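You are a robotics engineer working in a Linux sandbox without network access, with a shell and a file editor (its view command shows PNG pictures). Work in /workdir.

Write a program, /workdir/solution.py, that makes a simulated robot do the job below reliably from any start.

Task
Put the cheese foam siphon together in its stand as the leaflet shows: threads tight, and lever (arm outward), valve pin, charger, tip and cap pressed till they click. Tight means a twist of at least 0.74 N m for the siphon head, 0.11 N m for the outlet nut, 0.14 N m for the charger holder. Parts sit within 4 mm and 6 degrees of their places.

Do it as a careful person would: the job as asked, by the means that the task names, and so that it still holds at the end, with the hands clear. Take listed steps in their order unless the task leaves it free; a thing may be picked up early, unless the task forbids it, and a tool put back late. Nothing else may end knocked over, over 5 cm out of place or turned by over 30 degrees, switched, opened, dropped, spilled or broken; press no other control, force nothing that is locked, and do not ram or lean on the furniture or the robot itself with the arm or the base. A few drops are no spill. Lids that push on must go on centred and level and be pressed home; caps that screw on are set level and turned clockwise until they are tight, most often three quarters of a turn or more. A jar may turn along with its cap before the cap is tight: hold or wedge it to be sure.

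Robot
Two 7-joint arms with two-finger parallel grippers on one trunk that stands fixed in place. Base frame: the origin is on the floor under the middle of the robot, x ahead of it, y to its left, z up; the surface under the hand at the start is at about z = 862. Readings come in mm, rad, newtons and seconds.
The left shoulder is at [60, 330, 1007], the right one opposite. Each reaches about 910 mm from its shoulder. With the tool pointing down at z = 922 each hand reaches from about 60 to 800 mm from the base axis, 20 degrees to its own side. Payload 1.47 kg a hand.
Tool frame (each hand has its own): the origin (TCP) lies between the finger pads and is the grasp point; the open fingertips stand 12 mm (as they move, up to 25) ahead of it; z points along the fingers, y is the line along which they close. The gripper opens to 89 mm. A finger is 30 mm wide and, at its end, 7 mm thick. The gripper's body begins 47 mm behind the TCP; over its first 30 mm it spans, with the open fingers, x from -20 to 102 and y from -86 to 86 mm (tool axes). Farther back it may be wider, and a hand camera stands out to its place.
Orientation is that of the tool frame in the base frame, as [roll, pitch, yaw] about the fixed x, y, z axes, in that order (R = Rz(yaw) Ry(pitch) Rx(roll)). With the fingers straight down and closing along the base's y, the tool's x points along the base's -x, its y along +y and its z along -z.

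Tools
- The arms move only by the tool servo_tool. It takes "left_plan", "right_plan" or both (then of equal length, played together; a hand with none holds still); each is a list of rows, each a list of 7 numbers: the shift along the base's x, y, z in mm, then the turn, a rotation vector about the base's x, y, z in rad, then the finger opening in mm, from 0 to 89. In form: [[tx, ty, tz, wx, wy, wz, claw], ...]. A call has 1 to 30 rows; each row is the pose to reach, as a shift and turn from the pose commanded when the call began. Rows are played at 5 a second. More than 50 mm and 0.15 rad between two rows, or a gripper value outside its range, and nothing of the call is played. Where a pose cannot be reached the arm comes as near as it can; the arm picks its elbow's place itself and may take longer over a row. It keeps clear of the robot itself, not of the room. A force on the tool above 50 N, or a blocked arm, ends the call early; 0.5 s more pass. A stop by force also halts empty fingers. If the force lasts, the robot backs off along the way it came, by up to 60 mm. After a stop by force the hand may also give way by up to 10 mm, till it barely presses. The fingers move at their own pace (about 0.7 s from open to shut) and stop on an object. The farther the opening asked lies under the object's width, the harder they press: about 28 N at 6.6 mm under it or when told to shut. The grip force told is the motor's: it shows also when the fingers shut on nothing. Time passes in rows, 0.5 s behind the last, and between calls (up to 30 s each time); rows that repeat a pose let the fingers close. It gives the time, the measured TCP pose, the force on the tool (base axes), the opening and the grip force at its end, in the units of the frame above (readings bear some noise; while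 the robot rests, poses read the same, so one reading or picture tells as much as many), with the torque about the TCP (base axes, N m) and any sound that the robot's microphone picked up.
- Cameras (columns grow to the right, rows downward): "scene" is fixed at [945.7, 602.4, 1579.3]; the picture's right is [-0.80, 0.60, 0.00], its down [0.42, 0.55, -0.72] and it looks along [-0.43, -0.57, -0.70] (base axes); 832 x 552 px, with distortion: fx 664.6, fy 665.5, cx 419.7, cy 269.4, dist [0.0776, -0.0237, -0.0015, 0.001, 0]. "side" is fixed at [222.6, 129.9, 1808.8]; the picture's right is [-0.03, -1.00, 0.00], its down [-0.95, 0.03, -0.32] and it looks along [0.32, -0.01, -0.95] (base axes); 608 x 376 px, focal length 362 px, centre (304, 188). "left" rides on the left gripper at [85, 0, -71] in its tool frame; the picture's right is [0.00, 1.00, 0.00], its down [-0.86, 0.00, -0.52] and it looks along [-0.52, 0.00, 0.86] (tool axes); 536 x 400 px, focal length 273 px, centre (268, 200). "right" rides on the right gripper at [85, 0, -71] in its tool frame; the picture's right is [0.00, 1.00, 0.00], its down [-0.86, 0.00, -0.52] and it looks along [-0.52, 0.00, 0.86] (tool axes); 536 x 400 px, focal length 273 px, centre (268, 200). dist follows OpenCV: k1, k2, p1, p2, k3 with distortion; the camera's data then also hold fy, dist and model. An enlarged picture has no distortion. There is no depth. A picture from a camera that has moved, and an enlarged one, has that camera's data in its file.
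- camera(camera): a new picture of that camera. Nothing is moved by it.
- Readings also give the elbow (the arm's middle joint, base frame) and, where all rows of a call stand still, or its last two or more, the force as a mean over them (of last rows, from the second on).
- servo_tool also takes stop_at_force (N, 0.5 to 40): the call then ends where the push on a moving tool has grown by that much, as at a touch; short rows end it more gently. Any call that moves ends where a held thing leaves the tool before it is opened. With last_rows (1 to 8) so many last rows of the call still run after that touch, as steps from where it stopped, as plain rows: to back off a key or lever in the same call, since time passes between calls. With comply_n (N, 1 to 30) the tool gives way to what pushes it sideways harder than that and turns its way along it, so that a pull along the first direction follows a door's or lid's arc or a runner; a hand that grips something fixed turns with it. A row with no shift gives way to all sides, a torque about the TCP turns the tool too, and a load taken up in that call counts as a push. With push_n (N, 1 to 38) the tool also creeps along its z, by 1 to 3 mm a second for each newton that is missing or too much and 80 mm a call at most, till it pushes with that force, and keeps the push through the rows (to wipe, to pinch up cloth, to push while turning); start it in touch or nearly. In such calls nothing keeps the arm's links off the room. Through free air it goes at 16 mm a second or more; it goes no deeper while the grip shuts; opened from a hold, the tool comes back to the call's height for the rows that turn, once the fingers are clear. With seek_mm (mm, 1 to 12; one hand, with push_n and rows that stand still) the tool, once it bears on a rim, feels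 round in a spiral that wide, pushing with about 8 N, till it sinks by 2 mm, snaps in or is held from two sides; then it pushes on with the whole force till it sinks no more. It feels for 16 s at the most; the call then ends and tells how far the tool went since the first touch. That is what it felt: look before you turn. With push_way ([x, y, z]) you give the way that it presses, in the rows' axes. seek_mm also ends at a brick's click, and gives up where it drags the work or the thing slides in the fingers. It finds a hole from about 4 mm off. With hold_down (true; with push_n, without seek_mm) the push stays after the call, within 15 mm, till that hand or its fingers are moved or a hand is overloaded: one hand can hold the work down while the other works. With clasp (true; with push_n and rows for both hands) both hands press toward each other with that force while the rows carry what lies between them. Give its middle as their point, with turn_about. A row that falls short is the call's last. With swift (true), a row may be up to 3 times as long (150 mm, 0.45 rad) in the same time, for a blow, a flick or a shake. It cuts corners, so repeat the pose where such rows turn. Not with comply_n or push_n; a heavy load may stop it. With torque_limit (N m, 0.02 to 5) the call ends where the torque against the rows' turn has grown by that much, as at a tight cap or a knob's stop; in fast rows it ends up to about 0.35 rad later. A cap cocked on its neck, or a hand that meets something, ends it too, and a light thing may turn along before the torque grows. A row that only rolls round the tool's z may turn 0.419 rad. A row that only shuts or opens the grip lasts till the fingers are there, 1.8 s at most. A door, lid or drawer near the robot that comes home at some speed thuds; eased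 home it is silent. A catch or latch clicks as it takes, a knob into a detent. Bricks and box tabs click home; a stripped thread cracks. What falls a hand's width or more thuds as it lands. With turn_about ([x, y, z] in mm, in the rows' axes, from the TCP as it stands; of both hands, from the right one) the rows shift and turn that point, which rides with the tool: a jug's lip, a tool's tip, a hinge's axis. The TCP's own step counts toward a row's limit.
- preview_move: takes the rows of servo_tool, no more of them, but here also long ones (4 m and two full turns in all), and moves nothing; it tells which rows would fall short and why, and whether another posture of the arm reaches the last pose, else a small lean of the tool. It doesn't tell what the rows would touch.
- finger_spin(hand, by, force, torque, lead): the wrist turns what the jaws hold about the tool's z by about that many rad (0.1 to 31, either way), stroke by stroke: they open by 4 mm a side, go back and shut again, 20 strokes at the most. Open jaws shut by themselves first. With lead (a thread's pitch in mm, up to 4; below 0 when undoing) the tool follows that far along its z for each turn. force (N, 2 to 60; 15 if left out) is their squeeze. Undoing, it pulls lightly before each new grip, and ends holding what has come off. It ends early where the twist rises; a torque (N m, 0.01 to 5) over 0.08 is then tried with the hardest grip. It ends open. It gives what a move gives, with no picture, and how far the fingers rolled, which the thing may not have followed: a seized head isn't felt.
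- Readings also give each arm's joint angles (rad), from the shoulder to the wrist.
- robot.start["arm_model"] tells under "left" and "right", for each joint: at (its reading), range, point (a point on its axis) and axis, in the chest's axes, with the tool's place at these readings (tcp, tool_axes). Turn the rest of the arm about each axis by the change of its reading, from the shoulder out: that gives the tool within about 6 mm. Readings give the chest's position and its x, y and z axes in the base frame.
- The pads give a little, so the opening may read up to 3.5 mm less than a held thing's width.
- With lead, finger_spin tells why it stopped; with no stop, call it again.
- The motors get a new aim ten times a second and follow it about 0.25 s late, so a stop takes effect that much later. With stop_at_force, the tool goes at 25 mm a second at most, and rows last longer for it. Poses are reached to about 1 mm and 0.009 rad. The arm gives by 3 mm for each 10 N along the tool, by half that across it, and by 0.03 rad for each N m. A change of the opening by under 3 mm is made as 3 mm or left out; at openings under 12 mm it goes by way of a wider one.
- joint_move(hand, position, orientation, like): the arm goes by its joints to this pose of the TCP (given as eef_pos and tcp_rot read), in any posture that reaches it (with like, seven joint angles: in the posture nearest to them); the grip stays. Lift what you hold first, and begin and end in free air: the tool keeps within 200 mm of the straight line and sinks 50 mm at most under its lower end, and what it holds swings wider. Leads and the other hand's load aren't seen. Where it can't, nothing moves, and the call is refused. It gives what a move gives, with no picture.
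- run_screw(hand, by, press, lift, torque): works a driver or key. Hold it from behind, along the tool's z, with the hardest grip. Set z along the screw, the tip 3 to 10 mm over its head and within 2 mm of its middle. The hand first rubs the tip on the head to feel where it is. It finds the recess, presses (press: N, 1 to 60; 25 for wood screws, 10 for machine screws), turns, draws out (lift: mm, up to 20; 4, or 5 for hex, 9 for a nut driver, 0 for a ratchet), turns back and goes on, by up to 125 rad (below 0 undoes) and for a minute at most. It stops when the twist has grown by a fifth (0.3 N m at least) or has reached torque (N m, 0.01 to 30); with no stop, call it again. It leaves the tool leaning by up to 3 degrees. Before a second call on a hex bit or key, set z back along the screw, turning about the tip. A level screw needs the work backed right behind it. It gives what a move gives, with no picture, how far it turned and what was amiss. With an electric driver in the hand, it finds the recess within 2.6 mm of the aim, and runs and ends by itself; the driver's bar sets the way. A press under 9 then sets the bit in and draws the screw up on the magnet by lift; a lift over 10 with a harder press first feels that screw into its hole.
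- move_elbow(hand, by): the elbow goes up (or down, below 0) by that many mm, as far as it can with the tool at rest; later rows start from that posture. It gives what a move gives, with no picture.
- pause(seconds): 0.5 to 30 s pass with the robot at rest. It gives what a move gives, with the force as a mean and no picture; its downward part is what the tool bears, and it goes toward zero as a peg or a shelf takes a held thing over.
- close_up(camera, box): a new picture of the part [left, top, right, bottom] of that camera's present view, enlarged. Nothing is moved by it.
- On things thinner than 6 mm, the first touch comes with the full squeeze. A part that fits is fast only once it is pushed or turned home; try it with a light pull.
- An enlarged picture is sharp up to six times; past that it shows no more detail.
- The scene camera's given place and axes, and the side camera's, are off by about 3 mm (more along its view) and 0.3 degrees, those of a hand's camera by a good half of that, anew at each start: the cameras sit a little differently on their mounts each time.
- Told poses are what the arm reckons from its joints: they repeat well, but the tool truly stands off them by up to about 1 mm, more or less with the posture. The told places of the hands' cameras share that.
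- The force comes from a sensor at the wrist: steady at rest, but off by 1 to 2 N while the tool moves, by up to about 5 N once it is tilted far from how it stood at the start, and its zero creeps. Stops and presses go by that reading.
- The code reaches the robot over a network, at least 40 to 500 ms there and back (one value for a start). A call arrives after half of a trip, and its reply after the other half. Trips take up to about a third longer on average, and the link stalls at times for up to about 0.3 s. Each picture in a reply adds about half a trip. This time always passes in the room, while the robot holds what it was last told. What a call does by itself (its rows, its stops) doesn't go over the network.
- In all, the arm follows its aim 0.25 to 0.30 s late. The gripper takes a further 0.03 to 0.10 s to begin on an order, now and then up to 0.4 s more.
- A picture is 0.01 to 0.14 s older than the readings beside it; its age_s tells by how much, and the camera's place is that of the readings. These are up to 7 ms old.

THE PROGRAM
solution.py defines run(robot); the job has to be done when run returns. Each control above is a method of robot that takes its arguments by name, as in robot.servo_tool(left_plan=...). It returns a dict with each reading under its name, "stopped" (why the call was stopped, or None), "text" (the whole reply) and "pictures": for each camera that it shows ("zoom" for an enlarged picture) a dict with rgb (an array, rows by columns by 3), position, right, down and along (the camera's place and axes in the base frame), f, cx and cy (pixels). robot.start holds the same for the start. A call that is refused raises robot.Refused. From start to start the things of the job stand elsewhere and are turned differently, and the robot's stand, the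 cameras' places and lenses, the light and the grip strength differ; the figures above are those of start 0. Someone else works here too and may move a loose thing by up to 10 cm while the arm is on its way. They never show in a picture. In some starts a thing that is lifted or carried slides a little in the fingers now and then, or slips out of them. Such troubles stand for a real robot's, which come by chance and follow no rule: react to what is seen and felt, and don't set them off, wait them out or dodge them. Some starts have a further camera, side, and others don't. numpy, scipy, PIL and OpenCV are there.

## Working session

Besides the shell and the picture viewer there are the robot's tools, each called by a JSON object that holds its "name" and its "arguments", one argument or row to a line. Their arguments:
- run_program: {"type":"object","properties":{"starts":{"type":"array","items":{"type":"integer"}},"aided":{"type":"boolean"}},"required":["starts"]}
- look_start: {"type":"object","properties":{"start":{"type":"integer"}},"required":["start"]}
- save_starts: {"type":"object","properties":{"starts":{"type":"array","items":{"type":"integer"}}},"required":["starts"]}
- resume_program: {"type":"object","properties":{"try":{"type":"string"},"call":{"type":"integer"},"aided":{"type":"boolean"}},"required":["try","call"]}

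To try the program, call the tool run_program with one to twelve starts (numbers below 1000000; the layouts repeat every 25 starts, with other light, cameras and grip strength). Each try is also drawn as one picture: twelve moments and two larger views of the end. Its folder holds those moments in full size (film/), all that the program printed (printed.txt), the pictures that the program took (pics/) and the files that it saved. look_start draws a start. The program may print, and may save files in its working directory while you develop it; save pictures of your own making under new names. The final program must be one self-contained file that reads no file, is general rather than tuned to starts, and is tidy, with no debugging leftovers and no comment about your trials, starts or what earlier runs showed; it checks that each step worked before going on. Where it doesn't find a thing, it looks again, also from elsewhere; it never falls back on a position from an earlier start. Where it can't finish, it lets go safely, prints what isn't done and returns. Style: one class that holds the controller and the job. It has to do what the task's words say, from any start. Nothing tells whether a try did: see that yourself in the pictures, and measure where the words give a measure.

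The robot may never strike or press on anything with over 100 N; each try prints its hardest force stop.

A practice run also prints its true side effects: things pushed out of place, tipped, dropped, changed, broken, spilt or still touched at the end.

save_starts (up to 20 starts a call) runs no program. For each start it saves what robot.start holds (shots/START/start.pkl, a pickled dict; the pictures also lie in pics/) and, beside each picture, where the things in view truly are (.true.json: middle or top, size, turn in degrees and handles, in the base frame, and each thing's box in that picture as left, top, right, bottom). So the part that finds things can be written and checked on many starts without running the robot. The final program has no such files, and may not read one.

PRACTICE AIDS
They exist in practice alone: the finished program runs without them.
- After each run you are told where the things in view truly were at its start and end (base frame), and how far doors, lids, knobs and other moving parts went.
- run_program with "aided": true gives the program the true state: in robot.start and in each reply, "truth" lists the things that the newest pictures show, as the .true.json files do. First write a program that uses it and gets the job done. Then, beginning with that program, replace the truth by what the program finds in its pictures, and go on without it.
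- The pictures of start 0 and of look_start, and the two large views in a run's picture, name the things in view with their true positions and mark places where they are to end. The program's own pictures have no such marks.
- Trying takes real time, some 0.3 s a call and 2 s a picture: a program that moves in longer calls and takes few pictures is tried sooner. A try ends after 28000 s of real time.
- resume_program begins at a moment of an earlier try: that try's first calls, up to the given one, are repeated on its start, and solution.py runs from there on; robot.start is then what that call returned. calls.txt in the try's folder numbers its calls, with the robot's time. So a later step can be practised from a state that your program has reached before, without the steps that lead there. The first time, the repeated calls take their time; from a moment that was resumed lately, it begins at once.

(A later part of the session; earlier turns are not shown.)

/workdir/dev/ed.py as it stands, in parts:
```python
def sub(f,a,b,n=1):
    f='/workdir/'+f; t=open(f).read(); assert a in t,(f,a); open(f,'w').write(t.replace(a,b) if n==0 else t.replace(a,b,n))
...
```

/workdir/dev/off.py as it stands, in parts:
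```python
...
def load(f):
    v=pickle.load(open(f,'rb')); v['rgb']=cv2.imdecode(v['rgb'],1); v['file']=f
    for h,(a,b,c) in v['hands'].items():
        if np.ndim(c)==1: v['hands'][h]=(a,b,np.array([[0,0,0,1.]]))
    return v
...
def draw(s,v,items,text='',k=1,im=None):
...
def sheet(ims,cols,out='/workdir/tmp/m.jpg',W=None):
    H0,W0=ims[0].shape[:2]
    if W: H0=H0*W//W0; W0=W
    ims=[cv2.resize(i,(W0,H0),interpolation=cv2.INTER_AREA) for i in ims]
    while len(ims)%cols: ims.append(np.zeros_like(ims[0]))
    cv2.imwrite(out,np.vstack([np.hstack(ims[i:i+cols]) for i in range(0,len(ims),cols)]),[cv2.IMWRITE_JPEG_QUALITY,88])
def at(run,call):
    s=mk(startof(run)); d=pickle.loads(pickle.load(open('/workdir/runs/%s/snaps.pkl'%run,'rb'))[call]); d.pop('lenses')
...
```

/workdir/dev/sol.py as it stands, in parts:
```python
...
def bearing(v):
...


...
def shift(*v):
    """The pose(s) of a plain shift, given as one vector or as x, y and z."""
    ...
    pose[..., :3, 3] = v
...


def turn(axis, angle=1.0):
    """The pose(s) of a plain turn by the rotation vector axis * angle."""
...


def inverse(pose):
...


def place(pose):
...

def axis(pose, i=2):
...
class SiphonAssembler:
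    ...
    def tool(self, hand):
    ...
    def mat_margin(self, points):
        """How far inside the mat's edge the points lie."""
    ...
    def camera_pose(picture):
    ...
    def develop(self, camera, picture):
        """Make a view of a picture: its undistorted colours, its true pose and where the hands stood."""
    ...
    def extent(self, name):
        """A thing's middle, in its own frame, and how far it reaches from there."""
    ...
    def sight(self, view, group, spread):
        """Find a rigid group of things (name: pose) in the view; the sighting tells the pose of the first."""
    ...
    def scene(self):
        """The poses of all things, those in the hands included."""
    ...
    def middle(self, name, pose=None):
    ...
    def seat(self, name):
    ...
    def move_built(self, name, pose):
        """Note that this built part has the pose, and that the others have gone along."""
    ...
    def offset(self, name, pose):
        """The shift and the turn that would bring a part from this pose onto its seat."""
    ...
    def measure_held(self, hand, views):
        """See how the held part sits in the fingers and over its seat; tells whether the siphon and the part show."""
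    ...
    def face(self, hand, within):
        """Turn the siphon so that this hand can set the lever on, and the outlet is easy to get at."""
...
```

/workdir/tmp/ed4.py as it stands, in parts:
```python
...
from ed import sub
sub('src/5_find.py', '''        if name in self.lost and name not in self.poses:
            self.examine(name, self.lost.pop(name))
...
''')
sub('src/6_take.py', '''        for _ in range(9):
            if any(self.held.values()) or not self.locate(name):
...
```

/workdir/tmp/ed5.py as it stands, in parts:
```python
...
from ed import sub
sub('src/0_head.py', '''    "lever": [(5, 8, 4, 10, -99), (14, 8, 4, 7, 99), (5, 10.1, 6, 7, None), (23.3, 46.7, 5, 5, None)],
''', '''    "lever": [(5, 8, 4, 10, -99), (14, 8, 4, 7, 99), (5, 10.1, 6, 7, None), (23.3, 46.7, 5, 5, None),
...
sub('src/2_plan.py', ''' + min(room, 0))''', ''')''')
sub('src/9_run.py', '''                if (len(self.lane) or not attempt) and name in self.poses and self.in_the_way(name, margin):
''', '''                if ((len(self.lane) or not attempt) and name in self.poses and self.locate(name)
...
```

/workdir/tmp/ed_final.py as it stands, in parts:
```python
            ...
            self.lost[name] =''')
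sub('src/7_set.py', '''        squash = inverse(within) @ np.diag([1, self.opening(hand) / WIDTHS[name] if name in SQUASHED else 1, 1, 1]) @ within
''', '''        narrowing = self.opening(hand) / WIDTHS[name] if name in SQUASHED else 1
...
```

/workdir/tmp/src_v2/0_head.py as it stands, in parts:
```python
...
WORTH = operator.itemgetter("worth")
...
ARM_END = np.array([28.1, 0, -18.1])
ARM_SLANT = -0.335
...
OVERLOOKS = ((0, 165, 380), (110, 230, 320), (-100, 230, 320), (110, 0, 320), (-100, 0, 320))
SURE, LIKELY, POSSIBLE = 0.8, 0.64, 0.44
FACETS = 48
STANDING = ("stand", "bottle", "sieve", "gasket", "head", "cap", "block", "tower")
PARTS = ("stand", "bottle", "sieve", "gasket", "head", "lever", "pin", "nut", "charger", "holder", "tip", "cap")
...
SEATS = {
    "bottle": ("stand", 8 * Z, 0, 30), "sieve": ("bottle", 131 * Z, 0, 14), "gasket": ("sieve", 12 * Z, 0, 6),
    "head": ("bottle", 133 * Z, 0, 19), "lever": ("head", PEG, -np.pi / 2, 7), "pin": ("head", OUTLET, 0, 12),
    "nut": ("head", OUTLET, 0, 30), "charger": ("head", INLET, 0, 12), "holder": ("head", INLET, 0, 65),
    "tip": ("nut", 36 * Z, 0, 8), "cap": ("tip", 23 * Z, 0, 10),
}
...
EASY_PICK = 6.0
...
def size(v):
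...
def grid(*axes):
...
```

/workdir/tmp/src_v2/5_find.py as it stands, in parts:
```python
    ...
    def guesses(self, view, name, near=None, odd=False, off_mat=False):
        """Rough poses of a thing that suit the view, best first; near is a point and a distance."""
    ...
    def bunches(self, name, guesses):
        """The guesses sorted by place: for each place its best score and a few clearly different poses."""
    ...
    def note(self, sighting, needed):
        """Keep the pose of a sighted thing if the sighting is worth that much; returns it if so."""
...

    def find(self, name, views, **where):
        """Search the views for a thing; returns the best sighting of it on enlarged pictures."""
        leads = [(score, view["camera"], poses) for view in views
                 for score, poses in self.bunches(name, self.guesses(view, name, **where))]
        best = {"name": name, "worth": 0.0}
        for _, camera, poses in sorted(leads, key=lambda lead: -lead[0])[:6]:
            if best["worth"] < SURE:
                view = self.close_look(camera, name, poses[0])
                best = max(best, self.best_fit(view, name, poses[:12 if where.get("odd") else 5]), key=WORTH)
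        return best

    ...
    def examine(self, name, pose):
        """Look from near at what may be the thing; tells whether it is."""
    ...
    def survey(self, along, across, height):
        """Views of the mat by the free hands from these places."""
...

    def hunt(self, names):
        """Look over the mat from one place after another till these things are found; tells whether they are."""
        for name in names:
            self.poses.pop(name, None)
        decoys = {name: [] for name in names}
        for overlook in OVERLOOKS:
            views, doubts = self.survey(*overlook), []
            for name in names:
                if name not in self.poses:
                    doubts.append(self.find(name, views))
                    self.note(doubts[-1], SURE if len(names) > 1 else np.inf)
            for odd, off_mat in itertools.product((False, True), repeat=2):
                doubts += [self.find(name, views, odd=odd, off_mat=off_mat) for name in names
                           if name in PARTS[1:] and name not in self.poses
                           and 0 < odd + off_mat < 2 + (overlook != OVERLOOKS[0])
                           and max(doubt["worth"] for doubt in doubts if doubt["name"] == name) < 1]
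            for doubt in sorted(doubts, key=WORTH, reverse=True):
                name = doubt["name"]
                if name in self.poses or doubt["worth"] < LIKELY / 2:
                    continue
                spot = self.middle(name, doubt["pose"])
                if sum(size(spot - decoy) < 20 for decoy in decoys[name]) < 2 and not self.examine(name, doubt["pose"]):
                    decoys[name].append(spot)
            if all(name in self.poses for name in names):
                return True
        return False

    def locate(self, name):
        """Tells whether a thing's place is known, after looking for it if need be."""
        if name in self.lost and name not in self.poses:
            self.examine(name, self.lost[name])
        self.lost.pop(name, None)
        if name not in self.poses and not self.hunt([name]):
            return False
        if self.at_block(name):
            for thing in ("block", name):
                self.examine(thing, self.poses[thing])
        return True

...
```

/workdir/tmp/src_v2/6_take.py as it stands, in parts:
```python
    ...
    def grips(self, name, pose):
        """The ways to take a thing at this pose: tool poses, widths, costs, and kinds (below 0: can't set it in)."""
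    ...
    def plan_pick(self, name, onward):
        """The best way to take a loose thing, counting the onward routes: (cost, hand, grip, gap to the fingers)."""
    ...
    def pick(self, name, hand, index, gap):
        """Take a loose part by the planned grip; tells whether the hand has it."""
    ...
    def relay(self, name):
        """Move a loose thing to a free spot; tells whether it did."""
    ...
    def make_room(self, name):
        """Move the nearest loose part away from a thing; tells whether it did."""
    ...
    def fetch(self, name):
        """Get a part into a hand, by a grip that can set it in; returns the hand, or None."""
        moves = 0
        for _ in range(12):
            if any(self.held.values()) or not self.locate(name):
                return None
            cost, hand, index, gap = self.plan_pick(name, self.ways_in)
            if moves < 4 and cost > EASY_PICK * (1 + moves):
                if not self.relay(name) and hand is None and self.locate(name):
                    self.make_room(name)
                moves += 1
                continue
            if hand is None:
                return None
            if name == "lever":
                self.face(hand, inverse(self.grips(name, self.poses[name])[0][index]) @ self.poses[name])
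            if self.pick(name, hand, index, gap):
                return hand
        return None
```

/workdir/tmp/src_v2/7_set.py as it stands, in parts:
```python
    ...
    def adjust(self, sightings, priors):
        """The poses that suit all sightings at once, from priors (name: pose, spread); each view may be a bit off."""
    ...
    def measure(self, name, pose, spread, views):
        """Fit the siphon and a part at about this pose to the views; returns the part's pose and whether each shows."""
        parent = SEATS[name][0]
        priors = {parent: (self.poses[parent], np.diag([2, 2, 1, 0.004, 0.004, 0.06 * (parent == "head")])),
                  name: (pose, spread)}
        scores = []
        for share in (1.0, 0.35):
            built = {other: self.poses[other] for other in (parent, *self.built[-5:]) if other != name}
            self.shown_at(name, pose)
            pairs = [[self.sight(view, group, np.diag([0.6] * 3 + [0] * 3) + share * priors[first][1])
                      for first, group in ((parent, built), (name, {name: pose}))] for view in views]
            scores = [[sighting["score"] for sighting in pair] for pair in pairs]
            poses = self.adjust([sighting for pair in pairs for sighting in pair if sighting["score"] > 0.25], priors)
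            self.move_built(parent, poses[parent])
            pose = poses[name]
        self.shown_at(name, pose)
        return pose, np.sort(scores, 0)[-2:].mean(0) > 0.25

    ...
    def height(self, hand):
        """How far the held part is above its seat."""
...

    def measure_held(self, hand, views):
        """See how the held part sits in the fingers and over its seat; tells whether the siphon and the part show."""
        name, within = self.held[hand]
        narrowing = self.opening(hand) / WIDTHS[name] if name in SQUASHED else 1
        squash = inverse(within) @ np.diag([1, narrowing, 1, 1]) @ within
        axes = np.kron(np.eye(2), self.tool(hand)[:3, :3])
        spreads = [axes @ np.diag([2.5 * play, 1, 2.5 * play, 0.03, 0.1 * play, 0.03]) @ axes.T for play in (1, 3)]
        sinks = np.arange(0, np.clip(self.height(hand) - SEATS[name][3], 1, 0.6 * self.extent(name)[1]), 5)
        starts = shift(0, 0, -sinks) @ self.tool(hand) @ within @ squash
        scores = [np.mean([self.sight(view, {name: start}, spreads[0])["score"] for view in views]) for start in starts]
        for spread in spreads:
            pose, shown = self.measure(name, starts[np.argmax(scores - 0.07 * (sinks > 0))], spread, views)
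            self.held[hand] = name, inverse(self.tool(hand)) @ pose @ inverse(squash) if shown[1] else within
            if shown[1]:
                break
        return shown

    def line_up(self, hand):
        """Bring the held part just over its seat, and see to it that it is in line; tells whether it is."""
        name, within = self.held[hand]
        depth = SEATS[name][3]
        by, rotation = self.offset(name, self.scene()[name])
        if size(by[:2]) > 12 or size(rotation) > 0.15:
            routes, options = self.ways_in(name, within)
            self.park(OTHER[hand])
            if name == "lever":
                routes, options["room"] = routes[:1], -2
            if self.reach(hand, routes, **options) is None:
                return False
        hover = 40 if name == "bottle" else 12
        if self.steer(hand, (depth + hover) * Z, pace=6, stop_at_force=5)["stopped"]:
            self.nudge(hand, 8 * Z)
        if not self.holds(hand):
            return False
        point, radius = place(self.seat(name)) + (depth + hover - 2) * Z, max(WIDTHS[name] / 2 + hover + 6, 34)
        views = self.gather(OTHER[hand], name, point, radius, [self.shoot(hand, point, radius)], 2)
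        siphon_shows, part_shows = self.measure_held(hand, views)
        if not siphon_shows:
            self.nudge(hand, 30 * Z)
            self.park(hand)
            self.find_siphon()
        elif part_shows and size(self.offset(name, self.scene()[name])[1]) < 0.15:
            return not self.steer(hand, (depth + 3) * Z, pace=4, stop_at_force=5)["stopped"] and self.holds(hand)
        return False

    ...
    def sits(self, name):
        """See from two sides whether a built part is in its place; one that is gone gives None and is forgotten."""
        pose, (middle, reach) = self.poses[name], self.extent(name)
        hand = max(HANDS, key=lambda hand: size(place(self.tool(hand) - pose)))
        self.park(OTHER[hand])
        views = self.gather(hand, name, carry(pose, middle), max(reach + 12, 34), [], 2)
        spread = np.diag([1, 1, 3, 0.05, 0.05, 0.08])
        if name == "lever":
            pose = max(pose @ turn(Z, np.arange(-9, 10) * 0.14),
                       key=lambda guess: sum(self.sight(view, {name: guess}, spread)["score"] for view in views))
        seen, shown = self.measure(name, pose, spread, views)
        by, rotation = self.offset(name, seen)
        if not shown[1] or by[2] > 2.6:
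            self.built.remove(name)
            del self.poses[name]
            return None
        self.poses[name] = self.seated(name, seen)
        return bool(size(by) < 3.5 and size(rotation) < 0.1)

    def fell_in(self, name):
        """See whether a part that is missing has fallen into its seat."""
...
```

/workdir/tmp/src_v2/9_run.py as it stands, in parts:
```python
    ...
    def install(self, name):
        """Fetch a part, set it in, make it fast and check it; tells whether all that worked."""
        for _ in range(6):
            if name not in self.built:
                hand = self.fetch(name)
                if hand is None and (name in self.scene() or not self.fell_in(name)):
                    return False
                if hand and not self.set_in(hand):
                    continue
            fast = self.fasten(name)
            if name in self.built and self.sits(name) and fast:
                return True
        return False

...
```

```bash
cd /workdir; cat dev/off.py; cat dev/t24.py; ls runs/029_start202/pics | sed -n '1,400p' | grep -E "^(26[0-9]|27[0-9]|28[0-9]|29[0-2])" | tr '\n' ' '; ls runs/030_start202/*.pkl | xargs -n1 basename | tr '\n' ' '
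```

```text
import sys,glob,pickle,cv2,numpy as np,time,os
sys.path.insert(0,'/workdir/dev')
import soldev
from soldev import *
class FakeRobot:
    def __init__(s,n): s.start=pickle.load(open('/workdir/shots/%d/start.pkl'%(n%25),'rb'))
    class Refused(Exception): pass
def load(f):
    v=pickle.load(open(f,'rb')); v['rgb']=cv2.imdecode(v['rgb'],1); v['file']=f
    for h,(a,b,c) in v['hands'].items():
        if np.ndim(c)==1: v['hands'][h]=(a,b,np.array([[0,0,0,1.]]))
    return v
def mk(n=0): return SiphonAssembler(FakeRobot(n))
def runs(): return sorted(glob.glob('/workdir/runs/00[67]_start*'))
def startof(r): return int(r.split('start')[-1].split('/')[0])
def draw(s,v,items,text='',k=1,im=None):
    if im is None:
        im=(255*(v['rgb'][:,:,::-1]/255.)**0.6).astype(np.uint8)
        im=cv2.resize(im,None,fx=k,fy=k,interpolation=cv2.INTER_CUBIC)
    for name,pose,col in items:
        P=carry(pose,s.outline(name,pose,place(v['pose']))[0]) if isinstance(name,str) else carry(pose,name)
        for p in (s.project(v,P)+.5)*k-.5:
            if abs(p).max()<5000: cv2.circle(im,(int(round(p[0]*16)),int(round(p[1]*16))),14,col,-1,cv2.LINE_AA,4)
    cv2.putText(im,text,(4,16),0,0.5,(0,255,255),1)
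    return im
def sheet(ims,cols,out='/workdir/tmp/m.jpg',W=None):
    H0,W0=ims[0].shape[:2]
    if W: H0=H0*W//W0; W0=W
    ims=[cv2.resize(i,(W0,H0),interpolation=cv2.INTER_AREA) for i in ims]
    while len(ims)%cols: ims.append(np.zeros_like(ims[0]))
    cv2.imwrite(out,np.vstack([np.hstack(ims[i:i+cols]) for i in range(0,len(ims),cols)]),[cv2.IMWRITE_JPEG_QUALITY,88])
def at(run,call):
    s=mk(startof(run)); d=pickle.loads(pickle.load(open('/workdir/runs/%s/snaps.pkl'%run,'rb'))[call]); d.pop('lenses')
    s.__dict__.update(d); return s
def plan_view(s,text='',k=0.62):
    im=np.full((int(750*k),int(860*k),3),235,np.uint8)
    px=lambda p:(int((430-p[1])*k),int((950-p[0])*k))
    cv2.fillPoly(im,[np.array([px(carry(s.mat,np.r_[MAT_HALF*c,0])) for c in((1,1),(1,-1),(-1,-1),(-1,1))])],(200,230,200))
    for h in HANDS: cv2.circle(im,px(s.shoulder[h]),int(540*k),(255,150,150),1)
    for n,p in s.poses.items():
        for b in s.balls_at(n,p): cv2.circle(im,px(b),max(int(b[3]*k),1),(150,150,150),-1)
    for n,p in s.poses.items(): cv2.putText(im,n[:3],px(s.middle(n)+(-4,14,0)),0,.4,(0,0,200),1)
    cv2.putText(im,text,(4,16),0,.6,(0,0,0),1); return im
import sys; sys.path.insert(0,'/workdir/dev')
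from off import *
from t_plan import truth
import json
def view(s,n,cam):
    f='/workdir/runs/025_start24/pics/%03d_zoom'%n
    j=json.load(open(f+'.json')); j['rgb']=cv2.imread(f+'.png')[:,:,::-1].copy()
    v=s.develop(cam,j); v['hands']={}; return v
def setup():
    s=mk(24)
    s.find_mat([s.develop(c,s.lenses[c]) for c in ('scene',*HANDS)])
    T={k:truth_pose(k,t) for k,t in truth(24).items()}
    s.poses=dict(T); s.poses['leaflet']=T.get('leaflet',s.mat@shift(237,0,-12)@turn(Y,.52))
    s.site=place(T['stand']); s.built=['stand']
    for k in PARTS[1:5]: s.poses[k]=s.seat(k); s.built.append(k)
    s.mat_colour={'right':np.float32([150,175,150]),'left':np.float32([150,175,150])}
    return s,T
if __name__=='__main__':
    mats=pickle.load(open('/workdir/tmp/mats.pkl','rb'))
    for n in range(20,25):
        s=mk(n); s.find_mat([s.develop(c,s.lenses[c]) for c in ('scene',*HANDS)])
        if isinstance(mats,dict): mats[n]=s.mat
        elif len(mats)<=n: mats.append(s.mat)
    pickle.dump(mats,open('/workdir/tmp/mats.pkl','wb'))
    s,T=setup(); ims=[]
    v=view(s,320,'right'); del s.poses['lever']
    b=s.best_fit(v,'block',[T['block'],T['block']@turn(Z,np.pi)]); print('block',b['worth'],b['score'],b['shown'],place(b['pose']),place(T['block']))
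    best=s.best_fit(v,'lever',[shift(493,-141,866)@r for r in s.rests('lever')])
    print(best['worth'],best['score'],s.middle('lever',best['pose']),s.bottom('lever',best['pose']))
    s.note(best,0); L=s.poses['lever']; print(s.middle('lever'),s.bottom('lever',L))
    pickle.dump({'lever':L},open('/workdir/tmp/poses24.pkl','wb'))
    ims.append(draw(s,v,[('lever',L,(0,255,0)),('block',s.poses['block'],(0,0,255))]))
    for n in (279,324,368,413):
        w=view(s,n,'right'); r=s.best_fit(w,'lever',[L]); print(n,round(r['worth'],2),round(r['edges'],2),s.middle('lever',r['pose']).round(1))
    ims.append(draw(s,w,[('lever',r['pose'],(0,255,0)),('block',s.poses['block'],(0,0,255))]))
    for on in (s.ways_in,s.ways_down):
        t=time.time(); r=s.plan_pick('lever',on); print(r,time.time()-t)
        if r[1]:
            tools,widths,costs,kinds=s.grips('lever',L); k=abs(kinds[r[2]])-1
            print('handle',k//120,'pitch',(k%120//5-11)*15,'side',k%5-2,'cost',costs[r[2]],axis(tools[r[2]]))
            bx=hand_boxes(widths[r[2]]+r[3])[:1].copy(); bx[0,0,2]=bx[0,1,2]
            c=box_corners(bx); c=np.concatenate([np.linspace(a,b,20) for a in c for b in c]); c=np.r_[c,c*(1,-1,1)]
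            ims.append(draw(s,v,[(c,tools[r[2]],(0,255,255))]))
    sheet(ims,2)
261_zoom.json 261_zoom.png 267_zoom.json 267_zoom.png 269_zoom.json 269_zoom.png 273_zoom.json 273_zoom.png 283_zoom.json 283_zoom.png 285_zoom.json 285_zoom.png 288_zoom.json 288_zoom.png snaps.pkl v001_scene_.pkl v002_left_.pkl v003_right_.pkl v004_left_scan.pkl v005_left_leaflet.pkl v006_left_scan.pkl v007_right_scan.pkl v008_right_stand.pkl v009_right_block.pkl v010_left_bottle.pkl v011_left_head.pkl v012_left_sieve.pkl v013_left_gasket.pkl v014_left_holder.pkl v015_right_charger.pkl v016_right_cap.pkl v017_right_pin.pkl v018_left_nut.pkl v019_right_tip.pkl v020_left_tip.pkl v021_right_lever.pkl v022_left_stand.pkl v023_left_stand.pkl v024_left_stand.pkl v025_left_stand.pkl v026_left_scan.pkl v027_left_stand.pkl v028_left_stand.pkl v029_left_stand.pkl v030_left_stand.pkl v031_left_stand.pkl v032_right_stand.pkl v033_right_stand.pkl v034_right_stand.pkl v035_right_stand.pkl v036_right_block.pkl v037_right_charger.pkl v038_right_bottle.pkl v039_right_bottle.pkl v040_left_setbottle.pkl v041_left_setbottle.pkl v042_left_setbottle.pkl v043_left_setbottle.pkl v044_left_sieve.pkl v045_left_sieve.pkl v046_right_setsieve.pkl v047_right_setsieve.pkl v048_right_setsieve.pkl v049_right_setsieve.pkl v050_right_gasket.pkl v051_right_gasket.pkl v052_left_setgasket.pkl v053_left_setgasket.pkl v054_left_setgasket.pkl v055_left_setgasket.pkl v056_left_head.pkl v057_left_head.pkl v058_right_sethead.pkl v059_right_sethead.pkl v060_right_head.pkl v061_right_head.pkl v062_left_sethead.pkl v063_left_sethead.pkl v064_right_head.pkl v065_right_head.pkl v066_right_lever.pkl v067_right_lever.pkl v068_left_setlever.pkl v069_left_setlever.pkl v070_left_setlever.pkl v071_left_setlever.pkl v072_right_head.pkl v073_left_setlever.pkl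 v074_left_setlever.pkl v075_right_pin.pkl v076_right_pin.pkl v077_left_setpin.pkl v078_left_setpin.pkl v079_right_head.pkl v080_left_setpin.pkl v081_left_setpin.pkl v082_right_nut.pkl v083_right_nut.pkl v084_left_setnut.pkl v085_left_setnut.pkl v086_right_nut.pkl v087_left_setnut.pkl v088_left_setnut.pkl v089_right_block.pkl v090_right_charger.pkl v091_right_charger.pkl v092_right_charger.pkl v093_left_setcharger.pkl v094_left_setcharger.pkl v095_right_head.pkl v096_left_setcharger.pkl v097_left_setcharger.pkl v098_right_holder.pkl v099_right_holder.pkl v100_left_setholder.pkl v101_left_setholder.pkl v102_right_holder.pkl v103_right_setholder.pkl v104_right_setholder.pkl v105_right_tip.pkl v106_right_tip.pkl v107_left_settip.pkl v108_left_settip.pkl v109_right_head.pkl v110_left_settip.pkl v111_left_settip.pkl v112_right_cap.pkl v113_right_cap.pkl v114_left_setcap.pkl v115_left_setcap.pkl v116_right_head.pkl v117_left_setcap.pkl v118_left_setcap.pkl 
```

```bash
cd /workdir
cat > dev/t202.py <<'E'
import sys; sys.path.insert(0,'/workdir/dev')
from off import *
import json
R='029_start202'
def pic(n):
    f='/workdir/runs/%s/pics/%03d_zoom'%(R,n)
    j=json.load(open(f+'.json')); j['rgb']=cv2.imread(f+'.png')[:,:,::-1].copy(); return j
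def settool(s,h,j):
    T=s.camera_pose(j)@inverse(s.mount[h]); s.state[h+'_eef_pos']=place(T); s.state[h+'_tcp_rot']=Rotation.from_matrix(T[:3,:3]).as_euler('xyz'); return T
def view(s,n,cam):
    j=pic(n); settool(s,cam,j); v=s.develop(cam,j)
    v['hands']={h:(a,b,np.array([[0,0,0,1.]])) for h,(a,b,c) in v['hands'].items()}; return v
s=at('030_start202',269)
print(s.held['right'][1], s.mount_error)
ims=[]
for trio in ((283,285,288),(311,313,315),(338,340,342)):
    vs=[view(s,n,c) for n,c in zip(trio,('right','left','left'))]
    print('tool',place(s.tool('right')),axis(s.tool('right')),axis(s.tool('right'),0))
    for k in range(2):
        r=s.measure_held('right',vs); p=s.scene()['lever']
        print(trio,r,s.offset('lever',p),place(s.held['right'][1]),'head',place(s.poses['head']),np.degrees(bearing(axis(s.poses['head'],0))),[round(s.sight(v,{'lever':p},np.eye(6)*.01)['score'],2) for v in vs])
    ims+=[draw(s,v,[('lever',p,(0,255,0)),('head',s.poses['head'],(0,0,255))],str(n)) for v,n in zip(vs,trio)]
sheet(ims,3)
E
python3 dev/t202.py
```

```text
[[  0.33   0.    -0.94 -31.27]
 [ -0.94   0.13  -0.32  20.33]
 [  0.13   0.99   0.05  18.69]
 [  0.     0.     0.     1.  ]] {'left': array([ 0.49,  1.26, -2.22]), 'right': array([-0.86, -1.  ,  1.9 ])}
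tool [ 539.17 -126.74 1029.35] [0.7  0.72 0.04] [ 0.26 -0.2  -0.94]
(283, 285, 288) [ True  True] (array([ -1.39,   1.57, -21.39]), array([-0.03, -0.02,  0.23])) [-34.24  18.37  18.81] head [ 512.34  -80.67 1002.96] 64.01502830584259 [np.float64(0.13), np.float64(0.26), np.float64(0.45)]
(283, 285, 288) [ True  True] (array([ -1.42,   1.56, -21.35]), array([-0.03, -0.02,  0.23])) [-34.31  18.12  18.71] head [ 512.41  -80.94 1003.1 ] 64.02708350382721 [np.float64(0.19), np.float64(0.37), np.float64(0.51)]
tool [ 536.96 -128.82 1028.34] [0.69 0.73 0.03] [ 0.28 -0.23 -0.93]
(311, 313, 315) [ True  True] (array([  1.43,   3.16, -18.38]), array([-0.05, -0.03,  0.2 ])) [-34.84  17.87  18.84] head [ 512.17  -81.   1004.5 ] 63.74292362646318 [np.float64(0.17), np.float64(0.13), np.float64(0.16)]
(311, 313, 315) [ True  True] (array([  1.46,   3.02, -18.39]), array([-0.05, -0.02,  0.2 ])) [-35.1   17.89  18.71] head [ 512.03  -81.32 1004.66] 63.461232833529095 [np.float64(0.15), np.float64(0.12), np.float64(0.23)]
tool [ 535.77 -130.54 1029.33] [0.69 0.72 0.04] [ 0.28 -0.23 -0.93]
(338, 340, 342) [ True  True] (array([  3.29,   5.1 , -20.42]), array([-0.03,  0.  ,  0.21])) [-34.65  17.8   18.01] head [ 512.52  -81.49 1003.26] 63.81943742579172 [np.float64(0.16), np.float64(0.44), np.float64(0.36)]
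(338, 340, 342) [ True  True] (array([  3.21,   5.14, -20.35]), array([-0.03,  0.  ,  0.22])) [-34.34  17.76  17.96] head [ 512.54  -81.51 1003.07] 63.91430943675268 [np.float64(0.15), np.float64(0.57), np.float64(0.41)]
```

View /workdir/tmp/m.jpg

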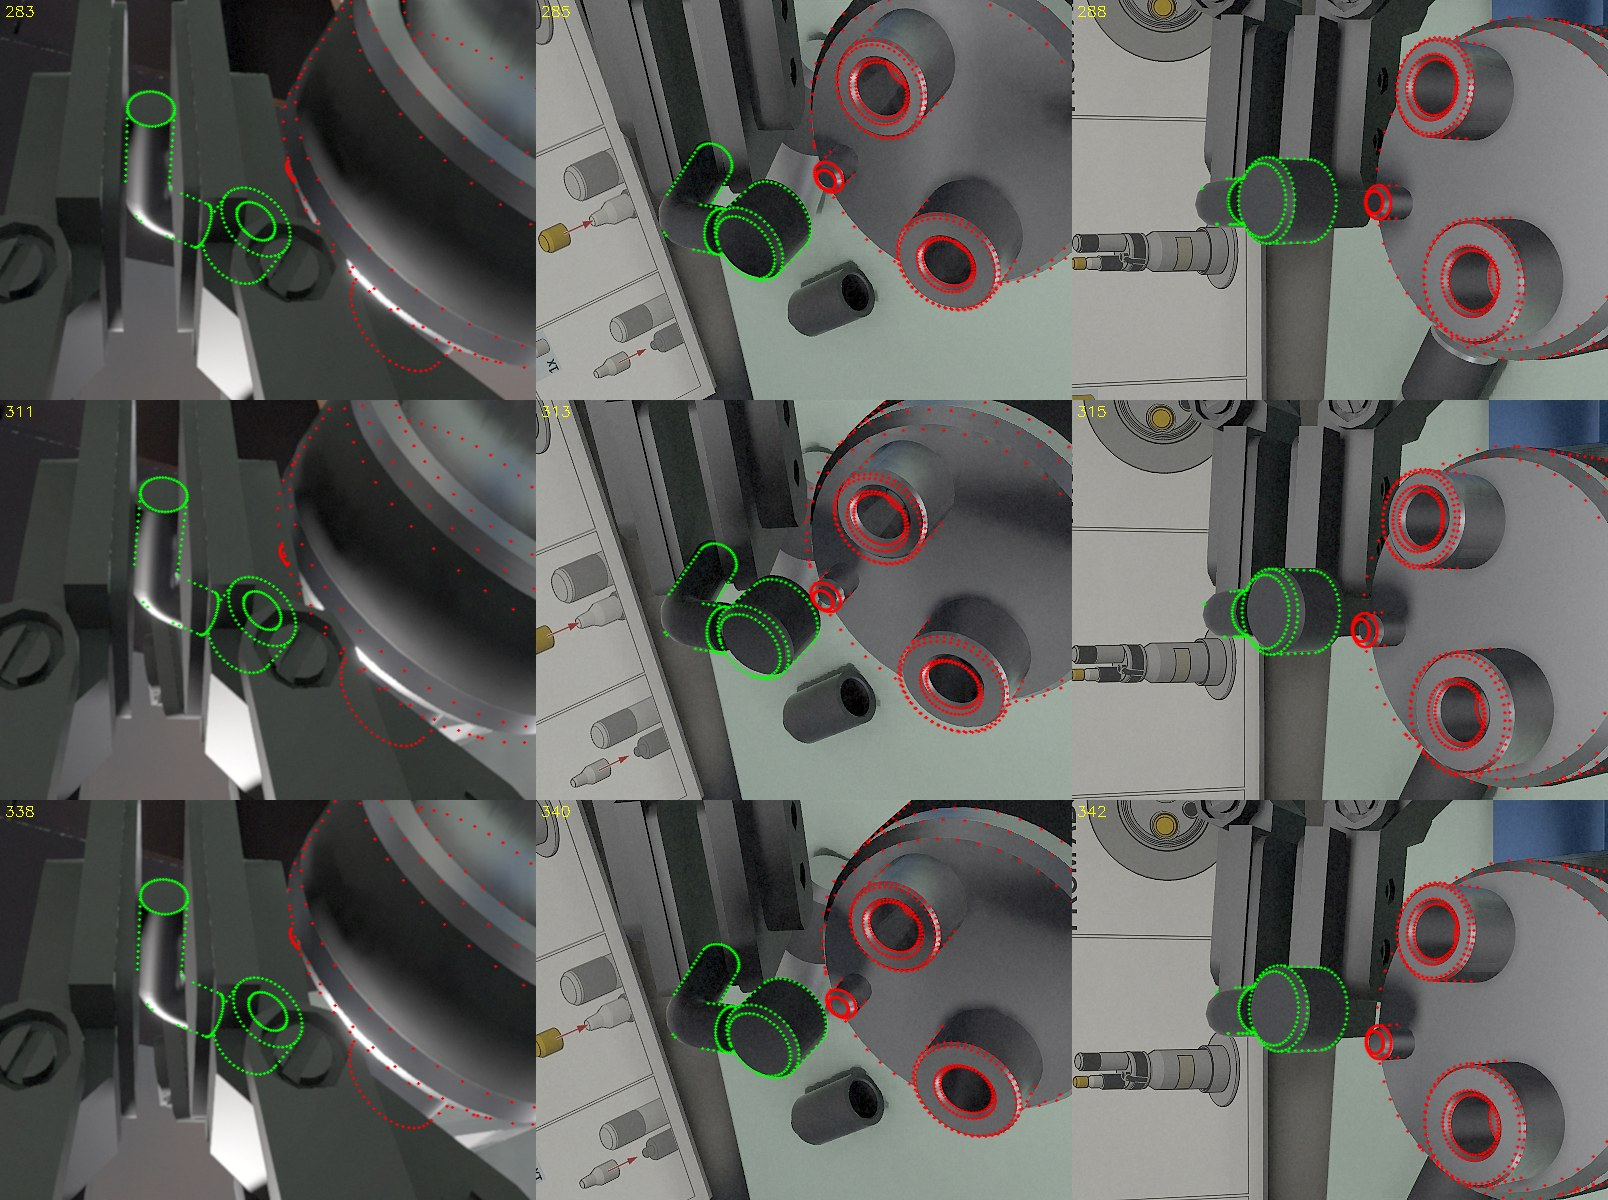

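```bash
cd /workdir; python3 - <<'E'
t=open('dev/t202.py').read()
a=t.index("s=at(")
open('dev/t202.py','w').write(t[:a]+'''
if __name__=='__main__':
  s=at('030_start202',269)
  s.move_built('head',shift(512.4,-80.9,1003)@turn(Z,np.radians(64)))
  ims=[]
  for trio in ((283,285,288),(311,313,315),(338,340,342)):
    vs=[view(s,n,c) for n,c in zip(trio,('right','left','left'))]
    s.held['right']='lever',inverse(s.tool('right'))@shift(19.5*Z)@s.seat('lever')
    t=time.time(); r=s.measure_held('right',vs); p=s.scene()['lever']
    print(trio,r,*s.offset('lever',p),place(s.held['right'][1]),'head',place(s.poses['head']),'%.1f'%np.degrees(bearing(axis(s.poses['head'],0))),np.array([s.sight(v,{'lever':p},np.diag([.6,.6,.6,0,0,0]))['score'] for v in vs]),'%.1fs'%(time.time()-t))
    ims+=[draw(s,v,[('lever',p,(0,255,0)),('head',s.poses['head'],(0,0,255))],str(n)) for v,n in zip(vs,trio)]
  sheet(ims,3,W=400)
''')
E
python3 dev/t202.py; grep -h "measure lever" runs/02[1-9]_*/printed.txt | grep -E "\[[0-9]+, [0-9]+, [0-9]+\]" | sed -E 's/ +/ /g; s/siphon moved.*offset/off/; s/ err.*tilt [0-9]+\/[0-9]+//' | cut -c15-190
```

```text
(283, 285, 288) [ True  True] [ -1.15   1.29 -21.43] [-0.08 -0.07 -0.06] [-34.8   18.73  19.06] head [ 512.37  -80.47 1003.32] 64.0 [0.05 0.37 0.32] 2.0s
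(311, 313, 315) [ True  True] [  2.75   3.35 -20.18] [ 0.04 -0.01  0.11] [-35.25  18.37  18.18] head [ 512.64  -80.54 1002.97] 64.2 [0.37 0.42 0.37] 1.2s
(338, 340, 342) [ True  True] [ 2.01 -2.95 -5.11] [-0.01  0.06 -0.02] [-22.32  26.78  23.88] head [ 512.87  -81.94 1004.17] 64.2 [0.   0.03 0.01] 1.2s
 [73, 74, 75] score 0.64 part moved [ 0.15 -1.67 1.79] [-0.01 0. 0.01] off [ -0.85 1.61 -20.56] [ 0.01 0. -0.02] [0.59 0.65 0.64] [0.61 0.74 0.57]
 [102, 103, 104] score 0.62 part moved [ 0.17 -2.22 0.97] [ 0.03 -0.01 0.03] off [ -0.78 3.06 -21.91] [-0.03 0.01 -0.03] [0.42 0.57 0.68] [0.56 0.61 0.76]
 [162, 163, 164] score 0.55 part moved [-2.38 -2.52 -0.37] [-0.03 -0. -0.04] off [ 2.04 3.27 -19.06] [0.03 0. 0.04] [0.48 0.57 0.53] [0.6 0.6 0.61]
 [66, 67, 68] score 0.55 part moved [1.35 1.66 1.14] [ 0.02 0.01 -0.02] off [ -2.22 -1.41 -20.22] [-0.02 -0. 0.02] [0.48 0.56 0.55] [0.47 0.57 0.53]
 [62, 63, 64] score 0.63 part moved [-0.08 -1.87 0.98] [0.02 0. 0.04] off [ -1.42 2.7 -20.27] [-0.02 -0. -0.03] [0.4 0.61 0.66] [0.53 0.57 0.73]
 [57, 58, 59] score 0.52 part moved [-1.52 -1.48 2.89] [-0.01 -0.01 0.02] off [ 3.03 1.02 -22.98] [ 0.02 0.02 -0.02] [0.35 0.46 0.58] [0.74 0.52 0.51]
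 [71, 72, 73] score 0.53 part moved [ 0.17 -2.24 1.59] [ 0. -0.03 -0.05] off [ 1.49 2.57 -21.6 ] [0.01 0.03 0.05] [0.42 0.53 0.53] [0.51 0.56 0.51]
 [73, 74, 75] score 0.63 part moved [ 0. -0.15 1.1 ] [0.03 0.01 0.01] off [ -0.67 -0.15 -20.34] [-0.03 -0.02 -0.01] [0.41 0.62 0.64] [0.57 0.65 0.67]
 [80, 81, 82] score 0.54 part moved [ 1.12 -1.82 -0.4 ] [0.01 0.01 0.01] off [ -1.68 2.29 -18.64] [-0.01 -0.01 -0.01] [0.4 0.62 0.46] [0.54 0.57 0.54]
 [106, 107, 108] score 0.61 part moved [-1.87 -0.98 1.24] [0.01 0.01 0.01] off [ 2.39 1.46 -20.04] [-0.01 -0.01 -0.01] [0.44 0.61 0.61] [0.61 0.53 0.69]
 [81, 82, 83] score 0.64 part moved [1.21 1.33 1.88] [ 0. 0.04 -0. ] off [ -2.59 0.55 -21.63] [-0. -0.04 0.01] [0.42 0.67 0.64] [0.5 0.64 0.63]
 [121, 122, 123] score 0.54 part moved [ 0.59 -1.4 2.47] [0.02 0. 0. ] off [ 0.38 1.15 -21.83] [-0.01 -0. -0.01] [0.37 0.55 0.52] [0.7 0.55 0.53]
 [58, 59, 60] score 0.47 part moved [-1.33 0.24 0.07] [-0.02 -0.01 0.02] off [ 1.24 0.16 -19.35] [ 0.02 0.01 -0.01] [0.41 0.45 0.48] [0.59 0.45 0.52]
 [66, 67, 68] score 0.50 part moved [ 0.65 -2.13 1.76] [0.01 0. 0.01] off [ 0.09 2.12 -20.12] [-0.01 -0. -0.01] [0.54 0.42 0.46] [0.6 0.52 0.4 ]
 [61, 62, 63] score 0.58 part moved [ 0.38 -1.56 1.85] [0.01 0. 0. ] off [ -1.1 2. -21.47] [-0.02 -0.01 -0. ] [0.63 0.53 0.52] [0.65 0.6 0.56]
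 [94, 95, 96] score 0.50 part moved [-0.94 1.06 1.57] [0.02 0. 0.01] off [ 1.8 -1.25 -21.48] [-0.02 -0.01 -0.02] [0.33 0.5 0.51] [0.57 0.53 0.54]
 [64, 65, 66] score 0.57 part moved [-2.46 1.32 1.09] [ 0.12 0.04 -0.02] off [ 1.92 -0.38 -21.06] [-0.13 -0.04 0.01] [0.5 0.58 0.57] [0.59 0.63 0.46]
 [73, 74, 75] score 0.60 part moved [ 2.1 -1.1 -1.62] [-0.05 -0.01 -0.05] off [ -1.86 0.97 -17.39] [0.05 0. 0.06] [0.67 0.58 0.56] [0.6 0.51 0.6 ]
 [66, 67, 68] score 0.45 part moved [-0.35 2.12 -1.14] [-0.02 0.03 0.01] off [ -0.29 -2.55 -18.63] [ 0.02 -0.03 -0. ] [0.37 0.43 0.48] [0.31 0.43 0.46]
 [63, 64, 65] score 0.55 part moved [-1.4 -0.94 0.11] [ 0.02 0.01 -0.02] off [ 1.02 0.09 -18.62] [-0.02 -0. 0.03] [0.53 0.67 0.58] [0.51 0.49 0.59]
 [63, 64, 65] score 0.60 part moved [ 0.47 -0.17 2.81] [ 0.01 0.01 -0.02] off [ -1.13 -0.11 -22.4 ] [-0.02 -0.01 0.01] [0.45 0.62 0.58] [0.6 0.56 0.62]
 [81, 82, 83] score 0.61 part moved [-1.71 -0.88 2.11] [ 0.05 -0.03 0.02] off [ 1.17 0.74 -21.24] [-0.05 0.02 -0.01] [0.5 0.61 0.62] [0.69 0.58 0.61]
 [114, 115, 116] score 0.47 part moved [-0.16 -1.56 -0.05] [-0.03 0.03 0.03] off [ 0.16 1.74 -18.78] [ 0.03 -0.03 -0.03] [0.32 0.53 0.41] [0.6 0.6 0.51]
 [65, 66, 67] score 0.59 part moved [ 1.13 -1.07 1.61] [-0.03 -0.02 -0.01] off [ -0.05 0.53 -21.05] [0.04 0.02 0. ] [0.4 0.53 0.64] [0.6 0.55 0.7 ]
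 [82, 83, 84] score 0.59 part moved [-1.08 -0.76 -0.83] [ 0.03 0.02 -0.02] off [ 0.1 0.14 -19.3 ] [-0.03 -0.03 0.02] [0.67 0.61 0.56] [0.61 0.56 0.52]
```

View /workdir/tmp/m.jpg

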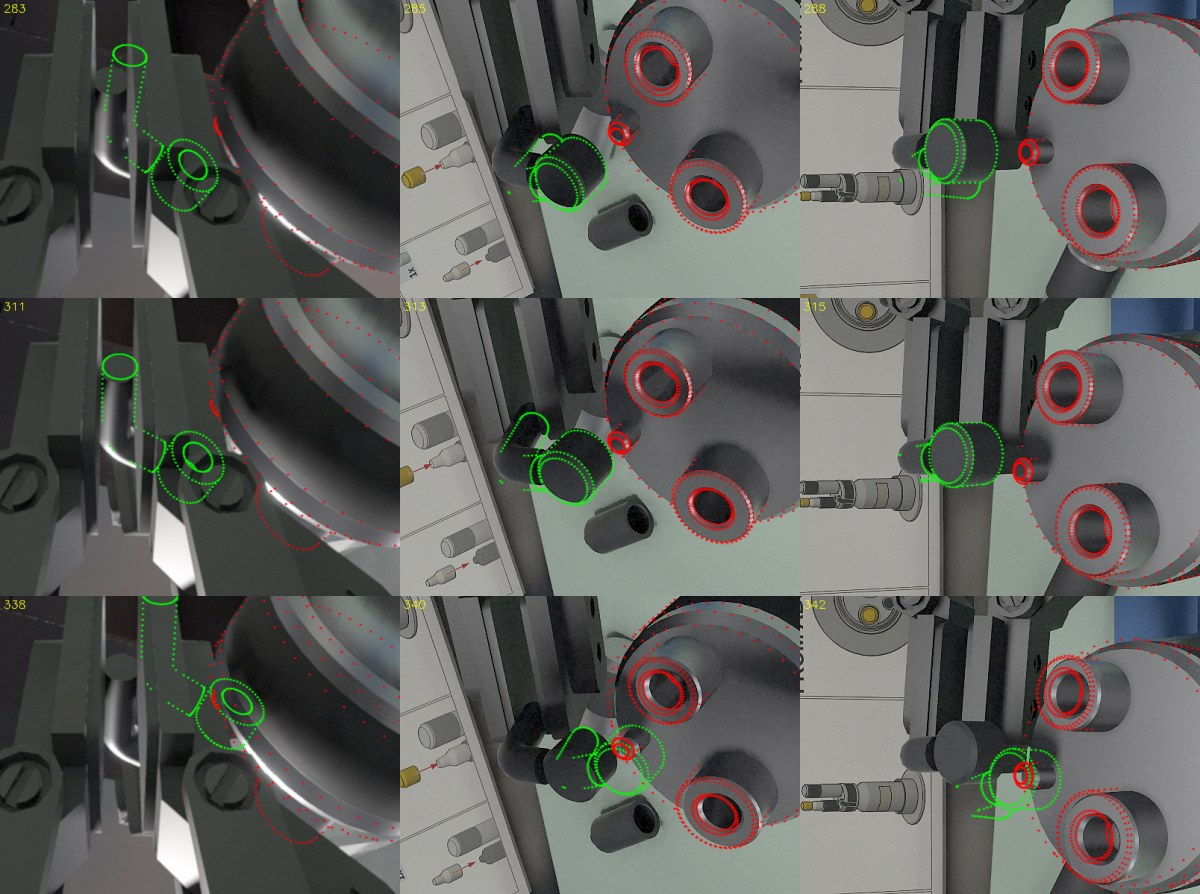

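```bash
cd /workdir; cat > /tmp/e1.py <<'E'
import sys; sys.path.insert(0,'/workdir/dev')
from ed import sub
f='src/7_set.py'
sub(f,'''"""Fit the siphon and a part at about this pose to the views; returns the part's pose and whether each shows."""''',
'''"""Fit the siphon and a part at about this pose to the views; returns the part's pose and how well both fit."""''')
sub(f,"for share in (1.0, 0.35):","for share in (1.0, 0.35, 0.0):")
sub(f,'''            poses = self.adjust([sighting for pair in pairs for sighting in pair if sighting["score"] > 0.25], priors)''',
'''            poses = self.adjust([sighting for pair in pairs for sighting in pair if sighting["score"] > SHOWN], priors)''')
sub(f,"return pose, np.sort(scores, 0)[-2:].mean(0) > 0.25","return pose, np.sort(scores, 0)[-2:].mean(0)")
t=open(f).read()
a=t.index("        sinks = np.arange(0, np.clip(self.height"); b=t.index("    def line_up")
t=t[:a]+'''        starts = self.slips(hand) @ squash
        doubts = 0.05 * (np.arange(len(starts)) > 0)
        scores = [np.mean([self.sight(view, {name: start}, spreads[0])["score"] for view in views]) for start in starts]
        before, fits = self.poses, []
        for spread, i in itertools.product(spreads, np.argsort(doubts - scores)[:3]):
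            self.poses = dict(before)
            pose, fit = self.measure(name, starts[i], spread, views)
            fits.append({"worth": fit[1] - doubts[i] - 0.01 * len(fits), "fit": fit, "pose": pose, "poses": self.poses})
            if fit[1] > 2 * SHOWN:
                break
        best = max(fits, key=WORTH)
        self.poses, shown = best["poses"], best["fit"] > (SHOWN, SHOWN + 0.1 * (name == "lever"))
        self.held[hand] = name, inverse(self.tool(hand)) @ best["pose"] @ inverse(squash) if shown[1] else within
        return shown

'''+t[b:]
a=t.index("    def measure_held")
t=t[:a]+'''    def slips(self, hand):
        """Poses that the held part may have: as it was taken, slid down, or (the lever) rolled about its arm."""
        name, within = self.held[hand]
        pose = self.tool(hand) @ within
        sinks = np.arange(0, np.clip(self.height(hand) - SEATS[name][3], 1, 0.6 * self.extent(name)[1]), 5)
        if name != "lever":
            return shift(0, 0, -sinks) @ pose
        sink, roll = grid(sinks[:2], sorted(0.12 * np.arange(-4, 5), key=abs))
        arm = shift(ARM_END) @ turn(Y, ARM_SLANT)
        return pose @ arm @ shift(0, 0, -sink) @ turn(Z, roll) @ inverse(arm)

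'''+t[a:]
open(f,'w').write(t)
sub(f,'''        seen, shown = self.measure(name, pose, spread, views)''','''        seen, fit = self.measure(name, pose, spread, views)''')
sub(f,"        if not shown[1] or by[2] > 2.6:","        if fit[1] < SHOWN or by[2] > 2.6:")
sub('src/0_head.py',"SURE, LIKELY, POSSIBLE = 0.8, 0.64, 0.44\n","SURE, LIKELY, POSSIBLE = 0.8, 0.64, 0.44\nSHOWN = 0.25\n")

f='src/5_find.py'
sub(f,'''    def find(self, name, views, **where):
        """Search the views for a thing; returns the best sighting of it on enlarged pictures."""
        leads = [(score, view["camera"], poses) for view in views
                 for score, poses in self.bunches(name, self.guesses(view, name, **where))]
''','''    def find(self, name, views, tried=(), **where):
        """Search the views for a thing, but not at spots tried twice; returns the best sighting of it, enlarged."""
        leads = [(score, view["camera"], poses) for view in views
                 for score, poses in self.bunches(name, self.guesses(view, name, **where))
                 if sum(size(self.middle(name, poses[0]) - spot) < 20 for spot in tried) < 2]
''')
t=open(f).read()
a=t.index("    def hunt("); b=t.index("    def locate(")
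t=t[:a]+'''    def track_down(self, name, views, usual, tried, thorough):
        """Look from near at what may be the thing, lying as usual or not, and keep what is most like it."""
        doubts = [usual]
        for odd, off_mat in ((False, True), (True, False), (True, True))[:2 + thorough]:
            if name in PARTS[1:] and max(map(WORTH, doubts)) < 1:
                doubts.append(self.find(name, views, tried, odd=odd, off_mat=off_mat))

        def merit(sighting):
            return sighting["worth"] - 0.2 * (self.mat_margin(self.middle(name, sighting["pose"])) < -8)

        seen = []
        for doubt in sorted((doubt for doubt in doubts if doubt["worth"] > LIKELY / 2), key=merit, reverse=True):
            if max(map(merit, seen), default=0) < SURE:
                tried.append(self.middle(name, doubt["pose"]))
                seen += filter(None, [self.examine(name, doubt["pose"])])
                self.poses.pop(name, None)
        if seen:
            self.note(max(seen, key=merit), LIKELY)

    def hunt(self, names, ruled_out=()):
        """Look over the mat from one place after another till these things are found; tells whether they are."""
        for name in names:
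            self.poses.pop(name, None)
        tried = {name: 2 * list(ruled_out) for name in names}
        for overlook in OVERLOOKS:
            views, usual = self.survey(*overlook), {}
            for name in names:
                if name not in self.poses:
                    usual[name] = self.find(name, views, tried[name])
                    self.note(usual[name], SURE if len(names) > 1 else np.inf)
            for name in names:
                if name not in self.poses:
                    self.track_down(name, views, usual[name], tried[name], overlook != OVERLOOKS[0])
            if all(name in self.poses for name in names):
                return True
        return False

    def look_elsewhere(self, name):
        """See whether something else has been mistaken for a part that can't be taken; tells whether it has."""
        pose = self.poses[name]
        found = self.hunt([name], [self.middle(name)])
        self.poses.setdefault(name, pose)
        return found

'''+t[b:]
open(f,'w').write(t)
f='src/6_take.py'
sub(f,'''        moves = 0
        for _ in range(12):
            if any(self.held.values()) or not self.locate(name):
                return None
            cost, hand, index, gap = self.plan_pick(name, self.ways_in)
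            if moves < 4 and cost > EASY_PICK * (1 + moves):
                if not self.relay(name) and hand is None and self.locate(name):
                    self.make_room(name)
                moves += 1
                continue
            if hand is None:
                return None
            if name == "lever":
                self.face(hand, inverse(self.grips(name, self.poses[name])[0][index]) @ self.poses[name])
            if self.pick(name, hand, index, gap):
                return hand
        return None
''','''        moves = 0
        for _ in range(12):
            if any(self.held.values()) or not self.locate(name):
                return None
            cost, hand, index, gap = self.plan_pick(name, self.ways_in)
            if moves < 4 and cost > EASY_PICK * (1 + moves):
                if not self.relay(name) and hand is None and self.locate(name):
                    self.make_room(name)
                moves += 1
                continue
            if hand is None:
                return None
            if name == "lever":
                self.face(hand, inverse(self.grips(name, self.poses[name])[0][index]) @ self.poses[name])
            if self.pick(name, hand, index, gap):
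                return hand
        return None
''')
sub('src/9_run.py','''                if hand is None and (name in self.scene() or not self.fell_in(name)):
                    return False
''','''                if hand is None and name in self.poses and self.look_elsewhere(name):
                    continue
                if hand is None and (name in self.scene() or not self.fell_in(name)):
                    return False
''')
E
python3 /tmp/e1.py && dev/mk e7 && python3 dev/t202.py; ls -d runs/*/ | wc -l; for r in runs/02[1-9]_* runs/030*; do n=$(ls $r/*.pkl 2>/dev/null | wc -l); [ $n -gt 1 ] && echo -n "$(basename $r) "; done; du -sh runs; df -h . | tail -1
```

```text
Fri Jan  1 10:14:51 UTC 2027
(283, 285, 288) [ True  True] [ -1.52   1.54 -21.41] [-0.04 -0.   -0.23] [-34.34  18.18  18.92] head [ 512.34  -80.71 1003.13] 64.1 [0.   0.46 0.32] 9.3s
(311, 313, 315) [ True  True] [  1.8    3.43 -19.21] [ 0.   -0.   -0.15] [-34.    17.88  18.6 ] head [ 512.54  -80.8  1003.01] 64.1 [0.06 0.53 0.37] 9.1s
(338, 340, 342) [ True  True] [  3.02   5.39 -20.14] [-0.01 -0.   -0.16] [-33.96  17.82  18.35] head [ 512.55  -80.82 1003.06] 64.1 [0.05 0.54 0.37] 9.3s
91
021_start30 021_start31 021_start33 021_start35 021_start40 021_start42 021_start43 021_start44 022_start30 022_start33 022_start35 022_start39 022_start40 022_start42 022_start43 022_start44 023_start35 024_start25 024_start28 024_start32 024_start36 024_start37 024_start41 024_start44 024_start56 027_start24 027_start49 027_start64 027_start65 027_start67 027_start69 027_start74 028_start24 030_start200 030_start202 6.1G	runs
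/dev/vda        252G  7.6G   74G  10% /
```

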